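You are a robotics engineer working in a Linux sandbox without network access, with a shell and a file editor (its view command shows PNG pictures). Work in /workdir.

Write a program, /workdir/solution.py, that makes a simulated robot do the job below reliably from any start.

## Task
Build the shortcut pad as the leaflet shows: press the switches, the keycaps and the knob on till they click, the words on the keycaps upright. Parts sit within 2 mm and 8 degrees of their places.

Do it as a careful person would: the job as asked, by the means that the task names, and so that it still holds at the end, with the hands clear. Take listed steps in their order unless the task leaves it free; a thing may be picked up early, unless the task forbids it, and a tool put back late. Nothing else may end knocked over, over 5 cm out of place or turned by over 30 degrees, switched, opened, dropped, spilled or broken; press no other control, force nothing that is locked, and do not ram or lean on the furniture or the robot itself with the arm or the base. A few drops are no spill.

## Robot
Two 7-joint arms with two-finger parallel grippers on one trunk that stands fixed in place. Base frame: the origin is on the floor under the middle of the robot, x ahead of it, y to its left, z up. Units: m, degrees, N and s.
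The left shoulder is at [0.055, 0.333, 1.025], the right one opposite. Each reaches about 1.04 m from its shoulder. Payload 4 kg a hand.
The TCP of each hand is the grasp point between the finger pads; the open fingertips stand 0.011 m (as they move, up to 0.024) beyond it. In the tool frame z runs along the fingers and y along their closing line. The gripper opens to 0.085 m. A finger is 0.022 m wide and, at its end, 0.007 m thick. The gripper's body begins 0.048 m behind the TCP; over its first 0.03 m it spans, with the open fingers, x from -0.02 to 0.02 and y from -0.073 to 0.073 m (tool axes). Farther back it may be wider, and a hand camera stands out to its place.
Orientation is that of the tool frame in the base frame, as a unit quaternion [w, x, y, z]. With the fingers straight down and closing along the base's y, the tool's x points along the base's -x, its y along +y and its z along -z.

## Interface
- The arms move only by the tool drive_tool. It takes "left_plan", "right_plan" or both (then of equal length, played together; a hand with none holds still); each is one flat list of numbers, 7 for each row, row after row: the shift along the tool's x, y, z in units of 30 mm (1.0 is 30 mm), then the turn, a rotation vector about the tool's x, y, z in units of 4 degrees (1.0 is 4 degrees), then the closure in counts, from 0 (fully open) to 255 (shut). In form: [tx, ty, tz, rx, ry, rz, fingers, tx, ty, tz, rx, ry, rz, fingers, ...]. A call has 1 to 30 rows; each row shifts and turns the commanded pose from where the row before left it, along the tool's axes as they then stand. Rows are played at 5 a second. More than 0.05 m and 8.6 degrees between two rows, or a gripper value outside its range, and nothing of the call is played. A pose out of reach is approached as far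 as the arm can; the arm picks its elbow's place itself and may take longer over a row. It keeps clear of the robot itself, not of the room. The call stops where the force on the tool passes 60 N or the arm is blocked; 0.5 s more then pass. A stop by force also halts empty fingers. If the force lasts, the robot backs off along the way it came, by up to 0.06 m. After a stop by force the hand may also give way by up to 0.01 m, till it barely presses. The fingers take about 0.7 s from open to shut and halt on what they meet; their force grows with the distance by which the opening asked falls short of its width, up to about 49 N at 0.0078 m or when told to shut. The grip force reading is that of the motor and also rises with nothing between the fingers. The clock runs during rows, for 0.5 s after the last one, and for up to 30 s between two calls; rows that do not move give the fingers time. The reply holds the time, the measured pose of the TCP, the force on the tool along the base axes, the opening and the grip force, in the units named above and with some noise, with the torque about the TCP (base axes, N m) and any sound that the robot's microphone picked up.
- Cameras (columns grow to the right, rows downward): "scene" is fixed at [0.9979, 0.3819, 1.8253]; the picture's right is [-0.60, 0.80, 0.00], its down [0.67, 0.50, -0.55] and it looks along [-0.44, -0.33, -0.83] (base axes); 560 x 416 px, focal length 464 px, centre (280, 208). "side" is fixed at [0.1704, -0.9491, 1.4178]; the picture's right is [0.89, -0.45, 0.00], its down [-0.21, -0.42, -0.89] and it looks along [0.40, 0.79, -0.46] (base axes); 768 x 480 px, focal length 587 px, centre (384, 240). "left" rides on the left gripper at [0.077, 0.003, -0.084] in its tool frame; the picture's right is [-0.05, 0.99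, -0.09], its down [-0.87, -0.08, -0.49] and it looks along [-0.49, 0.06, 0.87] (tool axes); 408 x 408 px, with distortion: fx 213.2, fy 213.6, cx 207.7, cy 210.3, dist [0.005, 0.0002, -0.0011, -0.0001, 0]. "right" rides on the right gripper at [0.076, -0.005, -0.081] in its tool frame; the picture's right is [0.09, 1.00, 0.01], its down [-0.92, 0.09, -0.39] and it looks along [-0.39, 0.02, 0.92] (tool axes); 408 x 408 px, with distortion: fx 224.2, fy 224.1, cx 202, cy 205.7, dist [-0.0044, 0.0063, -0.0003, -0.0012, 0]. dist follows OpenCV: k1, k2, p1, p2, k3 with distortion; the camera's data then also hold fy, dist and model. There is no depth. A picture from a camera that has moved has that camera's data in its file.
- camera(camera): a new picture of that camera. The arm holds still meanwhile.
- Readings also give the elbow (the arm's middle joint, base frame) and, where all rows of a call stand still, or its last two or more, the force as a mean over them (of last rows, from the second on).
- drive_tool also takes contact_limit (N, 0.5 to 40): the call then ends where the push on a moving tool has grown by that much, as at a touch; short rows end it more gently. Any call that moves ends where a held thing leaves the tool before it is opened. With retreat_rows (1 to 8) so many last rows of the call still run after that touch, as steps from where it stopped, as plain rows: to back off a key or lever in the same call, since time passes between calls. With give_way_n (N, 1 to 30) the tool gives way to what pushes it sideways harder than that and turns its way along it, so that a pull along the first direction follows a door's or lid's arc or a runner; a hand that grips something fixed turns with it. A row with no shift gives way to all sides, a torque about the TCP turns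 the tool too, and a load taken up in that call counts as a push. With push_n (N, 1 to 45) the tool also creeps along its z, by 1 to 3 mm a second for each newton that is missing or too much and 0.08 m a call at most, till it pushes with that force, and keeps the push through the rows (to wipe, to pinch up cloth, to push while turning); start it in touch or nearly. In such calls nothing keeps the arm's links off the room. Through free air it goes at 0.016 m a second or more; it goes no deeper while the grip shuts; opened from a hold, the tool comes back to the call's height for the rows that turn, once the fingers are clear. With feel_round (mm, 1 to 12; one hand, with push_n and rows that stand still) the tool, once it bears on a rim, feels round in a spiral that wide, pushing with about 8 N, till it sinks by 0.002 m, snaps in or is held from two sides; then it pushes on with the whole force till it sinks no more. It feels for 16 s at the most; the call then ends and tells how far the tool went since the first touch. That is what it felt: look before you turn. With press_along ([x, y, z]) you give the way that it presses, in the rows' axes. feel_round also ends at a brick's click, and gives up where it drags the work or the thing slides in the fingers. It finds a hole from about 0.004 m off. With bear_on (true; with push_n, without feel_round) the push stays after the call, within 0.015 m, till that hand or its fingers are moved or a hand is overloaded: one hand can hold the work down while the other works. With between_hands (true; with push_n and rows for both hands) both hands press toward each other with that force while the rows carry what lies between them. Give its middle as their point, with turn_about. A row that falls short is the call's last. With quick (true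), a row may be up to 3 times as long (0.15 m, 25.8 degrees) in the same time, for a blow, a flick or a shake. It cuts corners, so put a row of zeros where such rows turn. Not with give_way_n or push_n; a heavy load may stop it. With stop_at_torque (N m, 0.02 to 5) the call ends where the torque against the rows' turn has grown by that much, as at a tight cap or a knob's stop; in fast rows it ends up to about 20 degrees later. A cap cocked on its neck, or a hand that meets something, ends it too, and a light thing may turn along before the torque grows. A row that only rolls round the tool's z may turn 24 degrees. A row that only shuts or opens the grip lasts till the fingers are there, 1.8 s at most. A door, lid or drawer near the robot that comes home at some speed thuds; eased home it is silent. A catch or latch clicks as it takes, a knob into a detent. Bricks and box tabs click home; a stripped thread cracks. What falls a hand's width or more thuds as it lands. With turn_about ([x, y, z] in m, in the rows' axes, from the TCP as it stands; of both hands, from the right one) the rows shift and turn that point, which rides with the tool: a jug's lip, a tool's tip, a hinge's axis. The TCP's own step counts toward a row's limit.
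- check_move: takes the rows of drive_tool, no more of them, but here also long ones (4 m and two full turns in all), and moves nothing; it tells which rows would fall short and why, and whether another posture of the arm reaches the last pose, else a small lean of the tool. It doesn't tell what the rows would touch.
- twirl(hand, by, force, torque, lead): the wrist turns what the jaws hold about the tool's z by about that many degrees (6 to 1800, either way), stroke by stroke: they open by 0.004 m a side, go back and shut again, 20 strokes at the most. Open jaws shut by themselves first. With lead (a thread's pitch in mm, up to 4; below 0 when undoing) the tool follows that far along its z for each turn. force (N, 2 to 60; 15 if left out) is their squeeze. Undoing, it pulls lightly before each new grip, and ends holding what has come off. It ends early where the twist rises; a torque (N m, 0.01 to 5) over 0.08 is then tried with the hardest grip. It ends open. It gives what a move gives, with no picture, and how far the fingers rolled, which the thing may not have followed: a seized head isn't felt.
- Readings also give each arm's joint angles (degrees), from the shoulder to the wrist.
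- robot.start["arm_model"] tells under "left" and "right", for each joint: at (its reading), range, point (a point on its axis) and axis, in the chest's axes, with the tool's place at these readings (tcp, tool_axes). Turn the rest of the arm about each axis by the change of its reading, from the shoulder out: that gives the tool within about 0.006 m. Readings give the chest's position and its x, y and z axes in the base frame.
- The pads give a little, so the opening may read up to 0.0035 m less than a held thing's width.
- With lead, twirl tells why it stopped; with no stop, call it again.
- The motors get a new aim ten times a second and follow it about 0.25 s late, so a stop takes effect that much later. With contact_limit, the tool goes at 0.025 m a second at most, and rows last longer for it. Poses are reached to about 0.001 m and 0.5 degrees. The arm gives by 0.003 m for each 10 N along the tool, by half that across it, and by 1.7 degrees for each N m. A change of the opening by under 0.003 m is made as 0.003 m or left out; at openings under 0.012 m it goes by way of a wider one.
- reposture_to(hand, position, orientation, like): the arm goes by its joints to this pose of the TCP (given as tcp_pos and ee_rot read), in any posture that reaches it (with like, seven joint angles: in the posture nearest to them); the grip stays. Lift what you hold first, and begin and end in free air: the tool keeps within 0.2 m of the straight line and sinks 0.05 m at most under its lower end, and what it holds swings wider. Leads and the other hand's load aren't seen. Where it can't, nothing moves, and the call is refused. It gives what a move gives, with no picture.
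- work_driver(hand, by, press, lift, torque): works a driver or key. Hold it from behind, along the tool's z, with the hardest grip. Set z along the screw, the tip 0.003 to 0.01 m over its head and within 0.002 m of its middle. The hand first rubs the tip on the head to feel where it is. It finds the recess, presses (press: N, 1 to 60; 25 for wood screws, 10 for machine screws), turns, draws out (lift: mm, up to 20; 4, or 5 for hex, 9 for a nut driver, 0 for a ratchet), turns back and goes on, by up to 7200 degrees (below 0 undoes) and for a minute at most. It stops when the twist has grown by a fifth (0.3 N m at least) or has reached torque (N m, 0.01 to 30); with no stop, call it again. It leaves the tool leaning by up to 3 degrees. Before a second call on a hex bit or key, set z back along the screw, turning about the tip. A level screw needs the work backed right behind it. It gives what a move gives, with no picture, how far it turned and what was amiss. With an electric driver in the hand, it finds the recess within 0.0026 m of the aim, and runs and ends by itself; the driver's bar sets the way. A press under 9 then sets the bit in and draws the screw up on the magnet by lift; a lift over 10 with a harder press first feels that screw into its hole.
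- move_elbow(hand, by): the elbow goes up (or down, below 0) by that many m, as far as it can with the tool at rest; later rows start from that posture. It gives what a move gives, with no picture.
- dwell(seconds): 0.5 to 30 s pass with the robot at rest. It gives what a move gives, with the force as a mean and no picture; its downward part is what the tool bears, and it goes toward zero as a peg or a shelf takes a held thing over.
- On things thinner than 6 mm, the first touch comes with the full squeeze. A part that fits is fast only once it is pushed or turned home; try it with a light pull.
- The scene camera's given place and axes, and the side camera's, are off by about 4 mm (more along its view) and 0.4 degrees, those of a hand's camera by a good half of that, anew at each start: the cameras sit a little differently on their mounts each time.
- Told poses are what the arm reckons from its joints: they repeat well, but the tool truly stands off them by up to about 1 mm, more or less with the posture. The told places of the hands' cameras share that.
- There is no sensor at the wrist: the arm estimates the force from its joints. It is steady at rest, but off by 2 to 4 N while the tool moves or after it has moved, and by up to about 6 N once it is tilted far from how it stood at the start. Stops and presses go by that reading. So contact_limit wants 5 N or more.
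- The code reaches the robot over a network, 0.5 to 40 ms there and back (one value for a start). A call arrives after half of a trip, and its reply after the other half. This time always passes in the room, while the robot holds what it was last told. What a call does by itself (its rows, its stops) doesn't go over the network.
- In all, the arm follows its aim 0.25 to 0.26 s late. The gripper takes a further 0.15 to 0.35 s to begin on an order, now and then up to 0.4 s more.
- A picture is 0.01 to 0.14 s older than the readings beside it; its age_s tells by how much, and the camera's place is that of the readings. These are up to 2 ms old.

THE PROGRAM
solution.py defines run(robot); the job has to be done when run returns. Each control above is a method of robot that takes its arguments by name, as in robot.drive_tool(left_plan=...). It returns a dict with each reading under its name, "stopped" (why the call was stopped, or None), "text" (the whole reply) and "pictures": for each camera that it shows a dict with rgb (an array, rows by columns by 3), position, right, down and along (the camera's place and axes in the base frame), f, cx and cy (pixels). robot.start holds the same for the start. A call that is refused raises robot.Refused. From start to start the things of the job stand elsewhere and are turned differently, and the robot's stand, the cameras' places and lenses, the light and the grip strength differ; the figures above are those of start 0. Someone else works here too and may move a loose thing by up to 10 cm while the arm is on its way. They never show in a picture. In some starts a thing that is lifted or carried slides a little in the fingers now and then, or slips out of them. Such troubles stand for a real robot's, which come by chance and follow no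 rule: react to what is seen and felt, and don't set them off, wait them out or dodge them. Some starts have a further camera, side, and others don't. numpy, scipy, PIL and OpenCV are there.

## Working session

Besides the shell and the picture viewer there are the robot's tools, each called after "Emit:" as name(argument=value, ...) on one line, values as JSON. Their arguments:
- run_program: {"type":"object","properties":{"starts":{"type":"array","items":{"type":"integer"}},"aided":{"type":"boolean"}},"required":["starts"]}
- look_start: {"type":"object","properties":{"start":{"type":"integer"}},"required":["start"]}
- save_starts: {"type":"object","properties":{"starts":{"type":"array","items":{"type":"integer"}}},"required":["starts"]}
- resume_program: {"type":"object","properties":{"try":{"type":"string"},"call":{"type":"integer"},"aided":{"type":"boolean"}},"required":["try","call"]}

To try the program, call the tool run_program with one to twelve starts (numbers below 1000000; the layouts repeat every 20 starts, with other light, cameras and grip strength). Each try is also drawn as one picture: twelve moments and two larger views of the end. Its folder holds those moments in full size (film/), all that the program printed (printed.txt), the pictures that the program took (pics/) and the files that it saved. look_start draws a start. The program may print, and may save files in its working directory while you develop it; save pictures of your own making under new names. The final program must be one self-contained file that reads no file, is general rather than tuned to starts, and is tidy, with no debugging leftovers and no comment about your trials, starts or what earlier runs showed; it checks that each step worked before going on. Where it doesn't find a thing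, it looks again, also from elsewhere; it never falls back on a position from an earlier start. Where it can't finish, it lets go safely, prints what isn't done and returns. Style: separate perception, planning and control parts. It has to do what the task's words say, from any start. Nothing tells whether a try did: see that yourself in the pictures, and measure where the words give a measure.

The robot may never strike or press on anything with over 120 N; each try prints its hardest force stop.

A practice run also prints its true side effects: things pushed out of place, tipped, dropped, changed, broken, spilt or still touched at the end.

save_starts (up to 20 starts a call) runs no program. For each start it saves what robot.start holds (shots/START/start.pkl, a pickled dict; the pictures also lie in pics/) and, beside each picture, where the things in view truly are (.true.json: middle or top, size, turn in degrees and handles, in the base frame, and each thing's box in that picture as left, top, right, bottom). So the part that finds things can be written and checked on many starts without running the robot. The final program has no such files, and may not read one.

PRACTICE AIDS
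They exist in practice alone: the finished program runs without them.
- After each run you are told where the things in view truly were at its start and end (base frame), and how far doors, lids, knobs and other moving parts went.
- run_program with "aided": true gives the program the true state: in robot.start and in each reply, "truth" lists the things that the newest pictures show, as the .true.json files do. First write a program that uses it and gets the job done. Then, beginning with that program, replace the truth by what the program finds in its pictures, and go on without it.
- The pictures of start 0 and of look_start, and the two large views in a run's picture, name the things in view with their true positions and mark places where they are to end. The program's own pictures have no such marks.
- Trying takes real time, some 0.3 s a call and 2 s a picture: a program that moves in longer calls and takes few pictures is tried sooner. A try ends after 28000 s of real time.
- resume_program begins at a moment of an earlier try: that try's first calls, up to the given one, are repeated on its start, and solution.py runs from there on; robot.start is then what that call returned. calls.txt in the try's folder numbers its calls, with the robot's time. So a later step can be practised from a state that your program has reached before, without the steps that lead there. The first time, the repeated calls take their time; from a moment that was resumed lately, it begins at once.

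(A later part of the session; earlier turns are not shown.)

```bash
cd /workdir && cp -r src src_bak_024 && wc -l src/*.py
```

```text
  124 src/10_base.py
   76 src/20_kit.py
  137 src/30_view.py
  134 src/35_case.py
  191 src/40_parts.py
  101 src/45_stray.py
  295 src/50_plan.py
  133 src/60_arm.py
  192 src/70_job.py
  132 src/75_find.py
  213 src/80_build.py
 1728 total
```

```bash
cd /workdir && cat src/10_base.py src/20_kit.py src/30_view.py
```

```text
"""Builds the shortcut pad: six switches, six keycaps and the knob, each pressed on till it clicks."""
import copy
import itertools
from dataclasses import dataclass, replace

import cv2
import numpy as np
from scipy.ndimage import gaussian_filter1d, maximum_filter
from scipy.optimize import least_squares
from scipy.spatial.transform import Rotation

# ------------------------------------------------------------------------------------ geometry

MM = 1e-3
UP = np.array([0.0, 0.0, 1.0])
QUARTERS = (0, 90, 180, 270)


class Trouble(Exception):
    """A step did not work."""


class Slip(Trouble):
    """A part has left the fingers."""


class Missing(Trouble):
    """Something is not to be found anywhere."""


def spin(degrees):
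    """Rotation about the vertical."""
    c, s = np.cos(np.radians(degrees)), np.sin(np.radians(degrees))
    return np.array([[c, -s, 0.0], [s, c, 0.0], [0.0, 0.0, 1.0]])


def fingertip(opening):
    """How far the fingertips stand beyond the TCP."""
    return 0.0246 - 0.0136 * (max(opening, 0.0) / 0.085) ** 2.7


def wrap(angle, period=360.0):
    return (angle + period / 2) % period - period / 2


def heading(vector):
    return float(np.degrees(np.arctan2(vector[1], vector[0])))


def flat(vector):
    """Length of vectors as seen from above."""
    vector = np.asarray(vector)
    return np.hypot(vector[..., 0], vector[..., 1])


def unit(vector):
    return vector / np.linalg.norm(vector, axis=-1, keepdims=True)


def at_height(point, z):
    return np.array([point[0], point[1], z])


def ramp(value, zero, one):
    return np.clip((value - zero) / (one - zero), 0.0, 1.0)


@dataclass
class Pose:
    """An upright frame: its origin and its turn about the vertical, in degrees."""
    pos: np.ndarray
    yaw: float = 0.0

    def world(self, points):
        return np.asarray(points, float) @ spin(self.yaw).T + self.pos

    def local(self, points):
        return (np.asarray(points, float) - self.pos) @ spin(self.yaw)

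    def moved(self, x=0.0, y=0.0, z=0.0, yaw=0.0):
        return Pose(self.world([x, y, z]), self.yaw + yaw)


@dataclass
class Body:
    """A frame that may lie anyhow: its origin, and its axes as columns."""
    pos: np.ndarray
    axes: np.ndarray

    def world(self, points):
        return np.asarray(points, float) @ self.axes.T + self.pos

    def overturned(self):
        return Body(self.pos, self.axes * [1, -1, -1])

    @property
    def tilt(self):
        return float(np.degrees(np.arccos(np.clip(self.axes[2, 2], -1, 1))))


@dataclass
class Hand:
    """A pose of a hand with its fingers down: the TCP, the yaw, and a pitch that lifts the camera."""
    pos: np.ndarray
    yaw: float
    pitch: float = 0.0

    @property
    def axes(self):
        c, s = np.cos(np.radians(self.pitch)), np.sin(np.radians(self.pitch))
        return spin(self.yaw) @ np.array([[-c, 0.0, -s], [0.0, 1.0, 0.0], [s, 0.0, -c]])

    def world(self, points):
        return np.asarray(points, float) @ self.axes.T + self.pos

    def shifted(self, by):
        return replace(self, pos=self.pos + by)

    def at(self, z):
        return replace(self, pos=at_height(self.pos, z))

    def bringing(self, point, to):
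        """The hand shifted so that a point of its tool frame comes to a place."""
        return self.shifted(to - self.world(point))
# --------------------------------------------------------------------- the kit and its leaflet

CASE_SIZE = np.array([175.7, 93.7]) * MM
CASE_HEIGHT = 20 * MM
TRAY_FLOOR = 4.5 * MM
RIM_HEIGHT = 10 * MM
RIM_WIDTH = 3 * MM
STEM = 8.3 * MM

# Places on the case's plate, whose x runs toward the knob and whose y toward the back row.
SOCKETS = [(x * MM, y * MM) for y in (18.4, -18.4) for x in (-59.75, -22.9, 13.95)]
SHAFT = (61 * MM, 0.0)
BARE_SPOTS = [(40 * MM, 0.0), (62 * MM, -31 * MM)]
SHELF = (56 * MM, 32 * MM)


@dataclass(frozen=True)
class Shape:
    """A part's size; the heights of its top face, its upright sides and the gripping fingertips;
    and those of its foot over the plate as it perches on its seat, has entered it and is home."""
    width: float
    height: float
    face: float
    side: float
    grip: float
    perched: float
    entered: float
    home: float


SWITCH = Shape(*np.array([15.0, 16.5, 11.7, 10.0, 7.2, 0.0, -3.9, -5.0]) * MM)
KEYCAP = Shape(*np.array([19.6, 11.0, 11.0, 11.0, 3.0, 12.1, 9.5, 8.0]) * MM)
KNOB = Shape(*np.array([26.5, 17.0, 17.0, 17.0, 5.0, 12.5, 3.6, 2.2]) * MM)


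@dataclass(frozen=True)
class Kind:
    """A kind of part, with the hue (degrees) of a coloured keycap and the word on it."""
    name: str
    shape: Shape
    hue: float = None
    word: str = None


STEPS = [(Kind("switch", SWITCH), place) for place in SOCKETS] + list(zip(
    [Kind("blue keycap", KEYCAP, 215, "COPY"), Kind("green keycap", KEYCAP, 125, "PASTE"),
     Kind("yellow keycap", KEYCAP, 46, "UNDO"), Kind("white keycap", KEYCAP, None, "PLAY"),
     Kind("red keycap", KEYCAP, 356, "MUTE"), Kind("purple keycap", KEYCAP, 278, "SAVE"),
     Kind("knob", KNOB)], SOCKETS + [SHAFT]))
UNTINTED = [kind for kind, _ in STEPS if kind.hue is None and kind.shape is not SWITCH]

# The pad as square blocks, each with its width and the height of its top over the plate.
SHAFT_BLOCKS = [(6, 12), (11, 3)]
SEATED_BLOCKS = {SWITCH: [(15, 6.7), (6, 11.5)], KEYCAP: [(19.6, 19)], KNOB: [(26.5, 19.2)]}


class Relief:
    """The heights of the bench, the case and the parts that the first so many steps have put on it."""

    def __init__(self, case, steps_done):
        blocks = [(SHAFT, block) for block in SHAFT_BLOCKS]
        blocks += [(place, block) for kind, place in STEPS[:steps_done] for block in SEATED_BLOCKS[kind.shape]]
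        self.case = case
        self.blocks = np.array([[0, 0, *CASE_SIZE, 0]]
                               + [[*place, width * MM, width * MM, top * MM] for place, (width, top) in blocks])
        self.summit = case.pos[2] + self.blocks[:, 4].max()

    def under(self, points, margin=0.0):
        """The height under each point, with every block grown sideways by margin."""
        local = self.case.local(points)
        height = np.full(local.shape[:-1], -CASE_HEIGHT)
        for x, y, length, width, top in self.blocks:
            over = (abs(local[..., 0] - x) < length / 2 + margin) & (abs(local[..., 1] - y) < width / 2 + margin)
            height[over & (height < top)] = top
        return height + self.case.pos[2]

# ---------------------------------------------------------------------------------- perception

class View:
    """A picture from a hand's camera, with what of it the gripper leaves free."""

    def __init__(self, picture, tcp, hand_axes, opening, holding, mount):
        self.rgb = picture["rgb"].astype(np.float32)
        self.told_axes = np.array([picture["right"], picture["down"], picture["along"]], float).T
        self.told_pos = np.array(picture["position"], float)
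        self.hand_axes = hand_axes
        self.focal = np.array([picture["f"], picture.get("fy", picture["f"])], float)
        self.centre = np.array([picture["cx"], picture["cy"]], float) - 0.5
        self.dist = np.array(picture.get("dist", np.zeros(5)), float)
        self._mount(mount)
        free = np.zeros(self.rgb.shape[:2], np.uint8)
        free[1:-1, 1:-1] = 1
        for solid in gripper_solids(opening, holding):
            corners = self.project(solid @ hand_axes.T + tcp)
            cv2.fillConvexPoly(free, cv2.convexHull(corners.round().astype(np.int32)), 0)
        self.room = cv2.distanceTransform(free, cv2.DIST_L2, 3)

    def _mount(self, mount):
        self.pos = self.told_pos + self.hand_axes @ mount[:3] * MM
        self.axes = self.told_axes @ Rotation.from_rotvec(mount[3:], degrees=True).as_matrix()

    def remounted(self, mount):
        """The same picture, its camera off its told place by mount (mm, then degrees)."""
        view = copy.copy(self)
        view._mount(mount)
        return view

    def project(self, points):
        p = (np.asarray(points, float) - self.pos) @ self.axes
        depth = np.maximum(p[..., 2], 1e-3)
        x, y = np.clip(p[..., 0] / depth, -3, 3), np.clip(p[..., 1] / depth, -3, 3)
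        k1, k2, p1, p2, k3 = self.dist
        r2 = np.minimum(x * x + y * y, 2.5)
        gain = 1 + r2 * (k1 + r2 * (k2 + r2 * k3))
        u = x * gain + 2 * p1 * x * y + p2 * (r2 + 2 * x * x)
        v = y * gain + p1 * (r2 + 2 * y * y) + 2 * p2 * x * y
        return np.stack([u, v], -1) * self.focal + self.centre

    def shows(self, pixels, margin=1):
        """Whether pixels lie that far inside the picture and clear of the gripper."""
        return self.sample(pixels, self.room) > margin

    def sample(self, pixels, image=None):
        image = self.rgb if image is None else image
        grid = pixels.reshape(len(pixels), -1, 2).astype(np.float32)
        values = cv2.remap(image, grid[..., 0], grid[..., 1], cv2.INTER_CUBIC,
                           borderMode=cv2.BORDER_REPLICATE)
        return values.reshape(pixels.shape[:-1] + image.shape[2:])


class Plan:
    """A level plane of a view as seen from above; columns run along the frame's x, rows along y."""

    def __init__(self, view, frame, size, step):
        self.step = step
        self.x, self.y = grid(size, step)
        self.points = frame.world(np.stack([self.x, self.y, np.zeros_like(self.x)], -1))
        pixels = view.project(self.points)
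        self.rgb, self.seen = np.maximum(view.sample(pixels), 0), view.shows(pixels)

    def mean(self, values, kernel, least=0.5):
        """Mean of the seen values under a kernel at every point; what is too little seen fades."""
        kernel = (kernel / kernel.sum()).astype(np.float32)
        total, seen = (cv2.filter2D(v.astype(np.float32), -1, kernel, borderType=cv2.BORDER_CONSTANT)
                       for v in (values * self.seen, self.seen))
        return total / np.maximum(seen, least)

    def peaks(self, score, least, apart):
        """Indices of the highest places of a score, best first."""
        top = (score == maximum_filter(score, int(apart / self.step) | 1)) & (score > least)
        return sorted(zip(*np.nonzero(top)), key=lambda index: -score[index])


def grid(size, step):
    """Coordinates of an odd number of samples each way, centred on zero."""
    nx, ny = (int(side / step / 2) for side in size)
    return np.meshgrid(np.arange(-nx, nx + 1) * step, np.arange(-ny, ny + 1) * step)


def gripper_solids(opening, holding):
    """Corners of convex solids round the fingers, their links and the palm, in the tool frame."""
    def solid(*sections):
        return np.array([[sign * half, y, z] for half, ys, z in sections
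                         for y in ys for sign in (1, -1)])

    pad, tip = opening / 2, fingertip(opening)
    solids = [solid((0.022, (-0.075, 0.075), -0.047), (0.035, (-0.075, 0.075), -0.07))]
    for side in ([1, 1, 1], [1, -1, 1]):
        solids.append(side * solid((0.011, (pad, pad + 0.008), tip),
                                   (0.011, (pad, pad + 0.016), tip - 0.039)))
        solids.append(side * solid((0.016, (pad, pad + 0.025), tip - 0.038),
                                   (0.02, (pad / 2, 0.075), -0.06)))
    if holding:
        solids.append(solid((pad, (-pad, pad), 0.032), (pad, (-pad, pad), 0.012)))
    return solids


def tints(rgb):
    """Warmth (red over blue) and greenness (green over the mean of the two), as logarithms."""
    red, green, blue = np.moveaxis(np.log(rgb + 10.0), -1, 0)
    return red - blue, green - (red + blue) / 2


def outline(length, width, spacing, inset):
    """Points round a rectangle and the outward normal at each."""
    points, normals = [], []
    for nx, ny in ((1, 0), (-1, 0), (0, 1), (0, -1)):
        half = (width if nx else length) / 2 - inset
        for t in np.linspace(-half, half, int(2 * half / spacing) + 1):
            points.append([nx * length / 2 + t * abs(ny), ny * width / 2 + t * abs(nx), 0.0])
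            normals.append([nx, ny, 0.0])
    return np.array(points), np.array(normals)


def seek_edges(view, points, normals, reach, image=None, along=2):
    """The strongest edge within reach pixels across each of some level model edges.

    Gives its pixel, the direction across it and its strength, which is 0 where there is none."""
    pixels = view.project(points)
    tangent = view.project(points + np.cross(normals, UP) * MM) - pixels
    tangent /= np.linalg.norm(tangent, axis=1, keepdims=True) + 1e-9
    across = tangent[:, ::-1] * [1, -1]
    steps = np.arange(-reach - 2, reach + 2.01, 0.25)
    probes = (pixels[:, None, None] + steps[None, :, None, None] * across[:, None, None]
              + np.arange(-along, along + 1)[None, None, :, None] * tangent[:, None, None])
    profile = view.sample(probes, image).mean(2).reshape(len(points), len(steps), -1)
    slope = 4 * np.linalg.norm(gaussian_filter1d(profile, 2.5, axis=1, order=1), axis=2)
    peak = slope[:, 8:-8].argmax(1) + 8
    before, best, after = (slope[np.arange(len(peak)), peak + k] for k in (-1, 0, 1))
    offset = steps[peak] + 0.125 * (before - after) / np.minimum(before - 2 * best + after, -1e-6)
    real = (best >= before) & (best >= after)
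    return pixels + np.where(real, offset, 0)[:, None] * across, across, best * real
```

```bash
cd /workdir && cat src/35_case.py src/40_parts.py src/45_stray.py
```

```text
def bench_tone(plan):
    """Warmth, greenness and brightness of the bench's wood: the warmer part of what is bright."""
    warmth, greenness = tints(plan.rgb)
    level = plan.rgb.mean(2)
    if plan.seen.sum() < 300:
        return None
    wood = plan.seen & (level >= np.percentile(level[plan.seen], 60))
    wood &= warmth >= np.percentile(warmth[wood], 60)
    return [float(np.median(values[wood])) for values in (warmth, greenness, level)]


def guess_case(view, centre, span):
    """Scored guesses at the case's plate round centre: dark, untinted rectangles on the bench."""
    plan = Plan(view, Pose(centre), span, 2.5 * MM)
    tone = bench_tone(plan)
    if tone is None:
        return []
    cooler = tone[0] - tints(plan.rgb)[0]
    dark = ramp(plan.rgb.mean(2) / tone[2], 0.8, 0.5)
    plate = ramp(cooler, 0.2, 0.35) * ramp(cooler - tone[0], 0.7, 0.45) * (0.4 + 0.6 * dark)
    offsets = np.stack(grid((0.23, 0.23), plan.step), -1)
    yaws, scores = np.arange(-180, 0, 4), []
    for yaw in yaws:
        beyond = (abs(offsets @ spin(yaw)[:2, :2]) - CASE_SIZE / 2).max(-1) / MM
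        inside = plan.mean(plate, (beyond < -2) * (0.3 + (beyond > -12)), 0.7)
        scores.append(inside + plan.mean(1 - plate, (beyond > 2) & (beyond < 14), 0.7) - 1)
    score, yaw = np.max(scores, 0), yaws[np.argmax(scores, 0)]
    return [(score[i], Pose(plan.points[i], float(yaw[i]))) for i in plan.peaks(score, 0.25, 0.08)[:3]]


@dataclass
class CaseFit:
    """The plate's pose and scale, the camera's mount, and the share of outline met in each view."""
    pose: Pose
    scale: float
    mount: np.ndarray
    support: np.ndarray = None

    def vector(self):
        return np.r_[self.pose.pos / MM, self.pose.yaw, 100 * self.scale, self.mount]

    @staticmethod
    def of(vector):
        return CaseFit(Pose(vector[:3] * MM, vector[3]), vector[4] / 100, vector[5:].copy())


class CaseOutline:
    """The plate's outline in one view, sought in a colour mix that is blind to the plate's sheen."""
    MODEL, NORMALS = outline(*CASE_SIZE, 4 * MM, 3 * MM)

    def __init__(self, view, pose):
        red, _, blue = np.median(Plan(view, pose, 0.9 * CASE_SIZE, 3 * MM).rgb, (0, 1)) + 1
        self.view = view
        self.image = view.rgb[..., 0] - view.rgb[..., 2] * np.float32(np.clip(red / blue, 0.7, 1.2))

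    def seek(self, fit, reach):
        view = self.view.remounted(fit.mount)
        points, outward = fit.pose.world(self.MODEL * fit.scale), self.NORMALS @ spin(fit.pose.yaw).T
        self.edges, self.across, strength = seek_edges(view, points, outward, reach, self.image)
        against_bench = ((view.pos - points) * outward).sum(1) < 0
        self.sought = against_bench & view.shows(view.project(points), reach + 3)
        self.found = self.sought & (strength > 2.5)

    def misses(self, fit):
        pixels = self.view.remounted(fit.mount).project(fit.pose.world(self.MODEL * fit.scale))
        return ((pixels - self.edges) * self.across).sum(1)

    def support(self, fit):
        met = self.found & (abs(self.misses(fit)) < 1.0)
        both_ways = (abs(self.NORMALS[met, :2]).sum(0) >= 8).all()
        return both_ways * met.sum() / max(self.sought.sum(), 1)


def fit_case(views, start, shift=50.0, height=0.0, scale=0.0, mount=0.0):
    """Fits the plate's outline to views; the arguments tell how freely each quantity may change."""
    doubt = np.r_[shift, shift, height, shift, scale, [mount] * 3, [mount / 8] * 3]
    free = doubt > 0
    outlines = [CaseOutline(view, start.pose) for view in views]

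    def changed(change):
        vector = start.vector()
        vector[free] += change
        return CaseFit.of(vector)

    def residuals(change):
        fit = changed(change)
        return np.concatenate([each.misses(fit)[each.found] for each in outlines]
                              + [0.2 * change / doubt[free]] * 25)

    change = np.zeros(free.sum())
    for reach in (12, 7, 4, 3):
        for each in outlines:
            each.seek(changed(change), reach)
        change = least_squares(residuals, change, loss="cauchy", f_scale=reach / 6).x
    fit = changed(change)
    fit.support = np.array([each.support(fit) for each in outlines])
    return fit


def keys_to_the_left(views, case):
    """The case's pose, turned so that its sockets lie to the left and its shaft to the right."""
    def busyness(pose):
        spreads = []
        for place in SOCKETS[::3]:
            plans = [Plan(view, pose.moved(*place), (22 * MM, 22 * MM), MM) for view in views]
            spreads.append(np.median([np.log(plan.rgb + 10).std((0, 1)).sum()
                                      for plan in plans if plan.seen.all()] or [0.0]))
        return min(spreads)
    return max((case, Pose(case.pos, wrap(case.yaw + 180))), key=busyness)


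def case_stands(view, fit):
    """Whether what a view shows of the plate's outline is still where a fit has it."""
    edges = CaseOutline(view, fit.pose)
    edges.seek(fit, 7)
    return (edges.found & (abs(edges.misses(fit)) < 2.5)).sum() > max(0.6 * edges.sought.sum(), 4)


def white_balance(views, case):
    """Gains for red, green and blue that give the plate its own, slightly cool grey."""
    plans = [Plan(view, case, 0.9 * CASE_SIZE, 2 * MM) for view in views]
    warmth, greenness = np.median(tints(np.concatenate([plan.rgb[plan.seen] for plan in plans])), 1)
    return np.exp([-(warmth + 0.05) / 2, -greenness, (warmth + 0.05) / 2])


def find_case(view, last, **doubts):
    """The case in one view, sought round its last fit; None if it is not there."""
    for _, guess in guess_case(view, last.pose.pos, (0.5, 0.5)):
        fit = fit_case([view], CaseFit(guess, last.scale, last.mount), **doubts)
        if fit.support[0] > 0.85:
            fit.pose.yaw = last.pose.yaw + wrap(fit.pose.yaw - last.pose.yaw, 180)
            return fit
    return None

def face_outline(shape, spacing):
    """Points round a part's top face and their outward normals."""
    if shape is not KNOB:
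        return outline(shape.width, shape.width, spacing, 2.5 * MM)
    angles = np.arange(0, 2 * np.pi, 2 * spacing / shape.width)
    normals = np.stack([np.cos(angles), np.sin(angles), 0 * angles], 1)
    return normals * shape.width / 2, normals


def outline_likeness(plan, shape):
    """How well each point of a plan is ringed by the outline of a top face, and at what yaw."""
    by_y, by_x = np.gradient(cv2.GaussianBlur(np.log(plan.rgb + 20), (0, 0), 0.7 * MM / plan.step),
                             plan.step / MM, axis=(0, 1))
    slopes = np.array([np.linalg.norm(by_x * float(np.cos(angle)) + by_y * float(np.sin(angle)), axis=2)
                       for angle in np.radians(np.arange(0, 180, 10))])
    edges = np.tanh(np.maximum(slopes - 1.5 * np.roll(slopes, 9, 0) - 0.005, 0) / 0.035)
    points, normals = face_outline(shape, 2.5 * MM)
    yaws, scores = np.arange(0, 1 if shape is KNOB else 90, 10), []
    for yaw in yaws:
        offsets = np.round(points @ spin(yaw).T / plan.step).astype(int)
        met = [np.roll(edges[round((heading(normal) + yaw) / 10) % 18], -offset[1::-1], (0, 1))
               for offset, normal in zip(offsets, normals)]
        sides = [side.mean(0) for side in np.array_split(np.array(met), 4)]
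        scores.append(np.sqrt(np.mean(sides, 0) * np.min(sides, 0)))
    return np.max(scores, 0), yaws[np.argmax(scores, 0)]


def colour_likeness(plan, kind):
    """How much the colours round each point of a plan are those of a part."""
    radius = np.hypot(*grid((0.046, 0.046), plan.step)) / MM
    face, around = radius < 0.42 * kind.shape.width / MM, (radius > 17) & (radius < 22)
    hue, saturation, _ = cv2.split(cv2.cvtColor(plan.rgb + 5, cv2.COLOR_RGB2HSV))
    pale = ramp(saturation, 0.55, 0.3)
    if kind.shape is SWITCH:
        redness, housing = np.log((plan.rgb[..., 0] + 10) / (plan.rgb[..., 1] + 10)), face & (radius > 4.7)
        stem = plan.mean(redness, radius < 2.6) - plan.mean(redness, housing)
        return ramp(stem, 0.1, 0.4) * ramp(plan.mean(pale, housing), 0.2, 0.7)
    if kind.hue is not None:
        alike = ramp(abs(wrap(hue - kind.hue)), 38, 16) * ramp(saturation, 0.12, 0.26)
        stands_out = plan.mean(alike * saturation, face) - plan.mean(alike * saturation, around)
        return ramp(plan.mean(alike, face), 0.2, 0.7) * ramp(stands_out, 0.02, 0.12)
    untinted = plan.mean(ramp(saturation, 0.4, 0.2), face)
    whiteness = np.log(plan.rgb.min(2) + 10)
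    lighter = plan.mean(whiteness, face) - plan.mean(whiteness, around, 0.1)
    return untinted * (ramp(lighter, -0.8, -0.3) if kind.shape is KNOB else ramp(lighter, 0.0, 0.15))


def spot_parts(view, kind, centre, span, step=MM):
    """Scored poses of top faces of one kind in the level plane round centre, best first."""
    plan = Plan(view, Pose(centre), (span, span), step)
    ringed, yaw = outline_likeness(plan, kind.shape)
    score = cv2.GaussianBlur(ringed * colour_likeness(plan, kind) * plan.seen, (0, 0), 0.6 * MM / step)
    return [(score[i], Pose(plan.points[i], float(yaw[i]))) for i in plan.peaks(score, 0.35, 0.025)]


def agreed_places(sightings):
    """The places at which several views, each with its list of sightings, show a part; best first."""
    voted, places = [], []
    for _, face in itertools.chain(*sightings):
        votes = sorted(max([score for score, other in seen if flat(other.pos - face.pos) < 5 * MM] + [0])
                       for seen in sightings)
        voted.append((sum(votes[-3:]) * (votes[-2] > 0), face.pos))
    for votes, pos in sorted(voted, key=lambda each: -each[0]):
        if votes and all(flat(pos - other) > 12 * MM for other in places):
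            places.append(pos)
    return places


def fit_face(view, shape, face):
    """Fits a top face's outline to a view; gives its pose and the share of the outline that is met."""
    model, normals = face_outline(shape, MM)
    doubt = np.array([5.0, 5.0, 10.0, 0.3])

    def pose(change):
        return face.moved(*change[:2] * MM, yaw=change[2])

    def rim(change):
        return pose(change).world(model + normals * change[3] * MM)

    def misses(change):
        return ((view.project(rim(change)) - edges) * across).sum(1)[found]

    change = np.zeros(4)
    for reach in (5, 3, 2):
        points, outward = rim(change), normals @ spin(pose(change).yaw).T
        edges, across, strength = seek_edges(view, points, outward, reach, along=1)
        no_wall = ((view.pos - points) * outward).sum(1) < 0.03
        found = no_wall & (strength > 3) & view.shows(edges, 2)
        change = least_squares(lambda c: np.r_[misses(c), 0.2 * c / doubt], change,
                               loss="cauchy", f_scale=reach / 5).x
    return pose(change), (abs(change[3]) < 1.0) * (abs(misses(change)) < 1.0).sum() / no_wall.sum()


def word_picture(word, plan):
    """A word as it is printed across a keycap, drawn on a plan's grid."""
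    letters = []
    for letter in word:
        canvas = cv2.putText(np.zeros((140, 140), np.uint8), letter, (20, 115),
                             cv2.FONT_HERSHEY_SIMPLEX, 4, 255, 18)
        left, top, width, height = cv2.boundingRect(canvas)
        gap = 0 if letter in "AVYT" else 6
        letters.append(cv2.resize(canvas[top:top + height, left - gap:left + width + gap], (width + 2 * gap, 100)))
    strip = np.hstack(letters).astype(np.float32)
    columns = (plan.x / (14.5 * MM) + 0.5) * strip.shape[1]
    rows = (0.5 - plan.y / (14.5 * MM / len(word))) * strip.shape[0]
    drawn = cv2.remap(strip, columns.astype(np.float32), rows.astype(np.float32), cv2.INTER_LINEAR)
    return cv2.GaussianBlur(drawn, (0, 0), 0.35 * MM / plan.step)


def word_matches(view, kind, face):
    """How well a keycap's word matches at each of the four quarter turns from the face's yaw."""
    def strokes(image):
        return image - cv2.GaussianBlur(image, (0, 0), 5)

    plan = Plan(view, face, (17.6 * MM, 17.6 * MM), 0.2 * MM)
    ink = strokes(plan.rgb.mean(2)) * (-1 if kind.word in ("UNDO", "PLAY") else 1)
    word = strokes(word_picture(kind.word, plan))[32:-32, 5:-5]
    return np.array([cv2.matchTemplate(np.rot90(ink, turns).copy(), word, cv2.TM_CCOEFF_NORMED).max()
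                     for turns in range(4)])


def stem_contrast(view, face):
    """How much redder the middle of a face is than the reddest of its four sides."""
    spots = [face] + [face.moved(yaw=turn).moved(5.5 * MM) for turn in QUARTERS]
    red, green, _ = np.log([Plan(view, spot, (3 * MM, 3 * MM), MM).rgb.mean((0, 1)) + 10 for spot in spots]).T
    return (red - green)[0] - (red - green)[1:].max()


def identify(view, kind, face):
    """The exact pose of a top face, turned so that its word is upright; None if it is something else."""
    face, support = fit_face(view, kind.shape, face)
    if kind.shape is SWITCH and stem_contrast(view, face) < 0.25:
        return None
    if not kind.word:
        return face if support > 0.6 else None
    matches = word_matches(view, kind, face)
    return face.moved(yaw=QUARTERS[matches.argmax()]) if matches.max() > 0.6 else None


def surrounding_tints(view, shape, pos):
    """Warmth and greenness of the ground round a part."""
    plan = Plan(view, Pose(pos), (0.05, 0.05), MM)
    ring = abs(np.hypot(plan.x, plan.y) - min(shape.width, 19 * MM)) < 4 * MM
    return [np.median(tint[ring]) for tint in tints(plan.rgb)]


class Surroundings:
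    """How far each point round a part lies from whatever is not plain ground, such as a tray's rim."""

    def __init__(self, view, shape, foot):
        self.foot = foot
        self.plan = plan = Plan(view, foot.moved(z=RIM_HEIGHT), (0.1, 0.1), 0.5 * MM)
        (warmth, greenness), ground = tints(plan.rgb), surrounding_tints(view, shape, foot.pos)
        lit = plan.rgb.max(2) > 0.65 * np.median(plan.rgb.max(2))
        tinted = np.hypot(warmth - ground[0], greenness - ground[1]) > 0.28
        other = plan.seen & (lit & tinted | (warmth > max(ground[0], 0) + 0.2))
        camera = foot.local(view.pos)
        for x, y in ((0, 0), camera[:2] * RIM_HEIGHT / camera[2]):
            other &= np.maximum(abs(plan.x - x), abs(plan.y - y)) > shape.width / 2 + 2 * MM
        for kind in UNTINTED:
            for _, face in spot_parts(view, kind, foot.pos + kind.shape.face * UP, 0.12):
                if flat(face.pos - foot.pos) > 0.8 * shape.width:
                    other |= flat(plan.points - face.pos) < KNOB.width / 2 - RIM_WIDTH
        other = cv2.morphologyEx(other.astype(np.uint8), cv2.MORPH_OPEN, np.ones((7, 7), np.uint8))
        self.distance = np.minimum(cv2.distanceTransform(1 - other, cv2.DIST_L2, 5), 100) * plan.step

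    def room(self, points):
        middle = len(self.distance) // 2
        column, row = np.clip(np.round(self.foot.local(points)[:, :2] / self.plan.step), -middle, middle).T.astype(int)
        return self.distance[row + middle, column + middle] - RIM_WIDTH

    def way_out(self, relief):
        """The level direction in which there is most room."""
        ways = np.array([spin(yaw)[:, 0] for yaw in range(0, 360, 15)])
        places = self.foot.pos + 15 * MM * ways
        open_ground = relief.under(places, 13 * MM) < self.foot.pos[2] + 8 * MM
        return ways[(self.room(places) + open_ground).argmax()]


def find_wall(views, wood, start):
    """The straight edge of a pale stand that lies ahead of the frame start; its x points into it."""
    x, _ = grid((0.05, 0.09), 2 * MM)
    edges = []
    for view, yaw in itertools.product(views, np.arange(-39, 40, 3)):
        plan = Plan(view, start.moved(yaw=yaw).moved(0.1), (0.2, 0.3), 2 * MM)
        cooler = wood - tints(plan.rgb)[0]
        stand = ramp(cooler, 0.1, 0.25) * ramp(cooler - wood, 0.5, 0.3)
        bench = ramp(abs(cooler), 0.25, 0.1)
        score = plan.mean(stand, (x > 0) * (1 + 3 * (x < 5 * MM)), 1) * plan.mean(bench, (x < 0) & (x > -7 * MM), 1)
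        edges += [(score[i], Pose(plan.points[i], start.yaw + yaw)) for i in plan.peaks(score, 0.4, 0.1)[:1]]
    return max(edges, key=lambda edge: edge[0], default=(0, None))[1]


def colour_match(rgb, kind, upward):
    """How well colours suit places on a part that face its top (1) or its foot (-1) that much."""
    hue, saturation, level = cv2.split(cv2.cvtColor(rgb + (5 if kind.hue else 30), cv2.COLOR_RGB2HSV))
    if kind.hue:
        return ramp(abs(wrap(hue - kind.hue)), 38, 16) * ramp(saturation, 0.12, 0.26)
    pale = ramp(saturation, 0.4, 0.2)
    if kind.shape is SWITCH:
        return pale * (1 - np.clip(2.5 * upward * (1 - 2 * ramp(level, 90, 160)), 0, 1))
    return pale if kind.shape is KNOB else pale * ramp(level, 90, 160)


def body_edges(shape):
    """Halves of the edges that span a part's body, one for each direction."""
    count = 6 if shape is KNOB else 2
    half = shape.width / 2 * np.tan(np.pi / 2 / count)
    return np.array([half * spin(180 * k / count)[:, 0] for k in range(count)] + [shape.face / 2 * UP])


def body_points(shape):
    """Points on the two end faces of a part's body."""
    rim = face_outline(shape, 7 * MM)[0] if shape is KNOB else outline(shape.width, shape.width, 7 * MM, 0)[0]
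    return np.concatenate([np.r_[0.95 * rim, [0 * UP]] + way * shape.face / 2 * UP for way in (-1, 1)])


def silhouette_likeness(views, kind, middles, turns, slack, faint=0.1):
    """For each pose of a part, how well its silhouettes divide its own colours from others in the views."""
    edges = body_edges(kind.shape) @ turns.transpose(0, 2, 1)
    angles = np.radians(np.arange(0, 360, 15))[:, None]
    total, count = 0.0, 0.0
    for view in views:
        rays = unit(middles - view.pos)[:, None]
        right = unit(np.cross(view.axes[:, 1], rays))
        spokes = right * np.cos(angles) + np.cross(rays, right) * np.sin(angles)
        normals = np.cross(rays, edges).transpose(0, 2, 1)
        radii = (abs(edges @ normals).sum(1, keepdims=True) / (abs(spokes @ normals) + 1e-9)).min(2, keepdims=True)
        pixels = [view.project(middles[:, None] + spokes * out) for out in (0.7 * radii, radii - slack, radii + slack)]
        own, inside, outside = (np.maximum(view.sample(each), 0) for each in pixels)
        step = np.log((inside + 20) / (outside + 20))
        contrast = np.tanh(np.linalg.norm(step - 0.7 * step.mean(2, keepdims=True), axis=2) / faint)
        seen = view.shows(pixels[2])
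        met = colour_match(own, kind, (unit(spokes - rays) * turns[:, None, :, 2]).sum(2)) * contrast
        if kind.shape is SWITCH:
            stem = np.maximum(view.sample(view.project(middles + STEM * turns[:, :, 2])), 0)
            met = 0.85 * met + 0.25 * ramp(np.log((stem[:, :1] + 20) / (stem[:, 1:2] + 20)), 0.3, 0.7)
        total, count = total + (met * seen).mean(1), count + seen.mean(1)
    return total / np.maximum(count, 2.5)


def fit_body(views, kind, middle, relief, tilts):
    """The best pose of a part near a place, with its score, by ever finer random trials from some tilts."""
    random, square = np.random.default_rng(0), not any(np.mod(tilts, 90))
    angles = np.c_[random.uniform(0, 360, 900), random.choice(tilts, 900), random.uniform(0, 90 * (not square), 900)]
    middles, turns = middle + random.normal(0, 2.5 * MM, (900, 3)), Rotation.from_euler("ZYZ", angles, degrees=True)
    for slack in np.array([3, 2.5, 2, 1.6, 1.3, 1, 0.8, 0.6, 0.6, 0.6]) * MM:
        axes = turns.as_matrix()
        points = middles[:, None] + body_points(kind.shape) @ axes.transpose(0, 2, 1)
        lift = (points[..., 2] - relief.under(points, -1.5 * MM)).min(1)
        resting = ramp(lift, -15 * MM, -0.5 * MM) * ramp(lift, 40 * MM, 7 * MM)
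        scores = resting * silhouette_likeness(views, kind, middles, axes, slack, max(0.1, 0.2 * MM / slack))
        parents = np.repeat(np.argsort(-scores)[:25], 8 if square else 20)
        best = scores.max() * (1.0 if square else 0.96), Body(middles[parents[0]], axes[parents[0]])
        changes = slack * random.uniform(0.05, 1.0, (len(parents), 1)) * random.normal(size=(len(parents), 6))
        changes[:, 3:5] *= not square
        middles = middles[parents] + changes[:, :3]
        turns = Rotation.from_rotvec(changes[:, 3:] / (6 * MM)) * turns[parents]
    return best


def hollowness(views, shape, body):
    """Above zero if the views show a hole in a body's upper end, below zero if they show none."""
    end, evidence = Body(body.world(shape.face / 2 * UP), body.axes), 0.0
    for view in views:
        plan = Plan(view, end, (15 * MM, 15 * MM), 0.5 * MM)
        level = cv2.GaussianBlur(np.log(plan.rgb.max(2) + 10), (0, 0), 1.5)
        ring = np.min([np.roll(level, way, axis) for way in (-9, 9) for axis in (0, 1)], 0)
        depth = (ring - level)[np.hypot(plan.x, plan.y) < 2.5 * MM].max()
        facing = unit(view.pos - end.pos) @ body.axes[:, 2]
        evidence += plan.seen.all() * ramp(facing, 0.15, 1.0) * np.clip(depth - 0.22, -0.3, 0.3)
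    return evidence


def find_bodies(views, kind, centre, span, relief):
    """Scored poses of parts of one kind that lie anyhow round centre, best first."""
    x, y = grid((span, span), 4 * MM)
    spots = centre + np.stack([x, y, 0 * x], -1).reshape(-1, 3)
    spots[:, 2] = relief.under(spots) + kind.shape.face / 2
    middles = np.concatenate([spots + rise * MM * UP for rise in (1, 8, 16)])
    lies = Rotation.from_euler("ZY", [(0, 0), (0, 180)] + [(yaw, 90) for yaw in range(0, 360, 72)], degrees=True)
    scores = np.max([silhouette_likeness(views, kind, middles, lie[None], 4 * MM) for lie in lies.as_matrix()], 0)
    fits = []
    while len(fits) < 8 and scores.max() > 0.3:
        middle = middles[scores.argmax()]
        scores[flat(middles - middle) < 14 * MM] = 0
        _, body = max((fit_body(views, kind, middle, relief, np.arange(0, 181, step)) for step in (90, 10)),
                      key=lambda fit: fit[0])
        if kind.shape is not SWITCH:
            body = min(body, body.overturned(), key=lambda each: hollowness(views, kind.shape, each))
        fits.append((silhouette_likeness(views, kind, body.pos[None], body.axes[None], MM)[0], body))
    return sorted(fits, key=lambda fit: -fit[0])
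```

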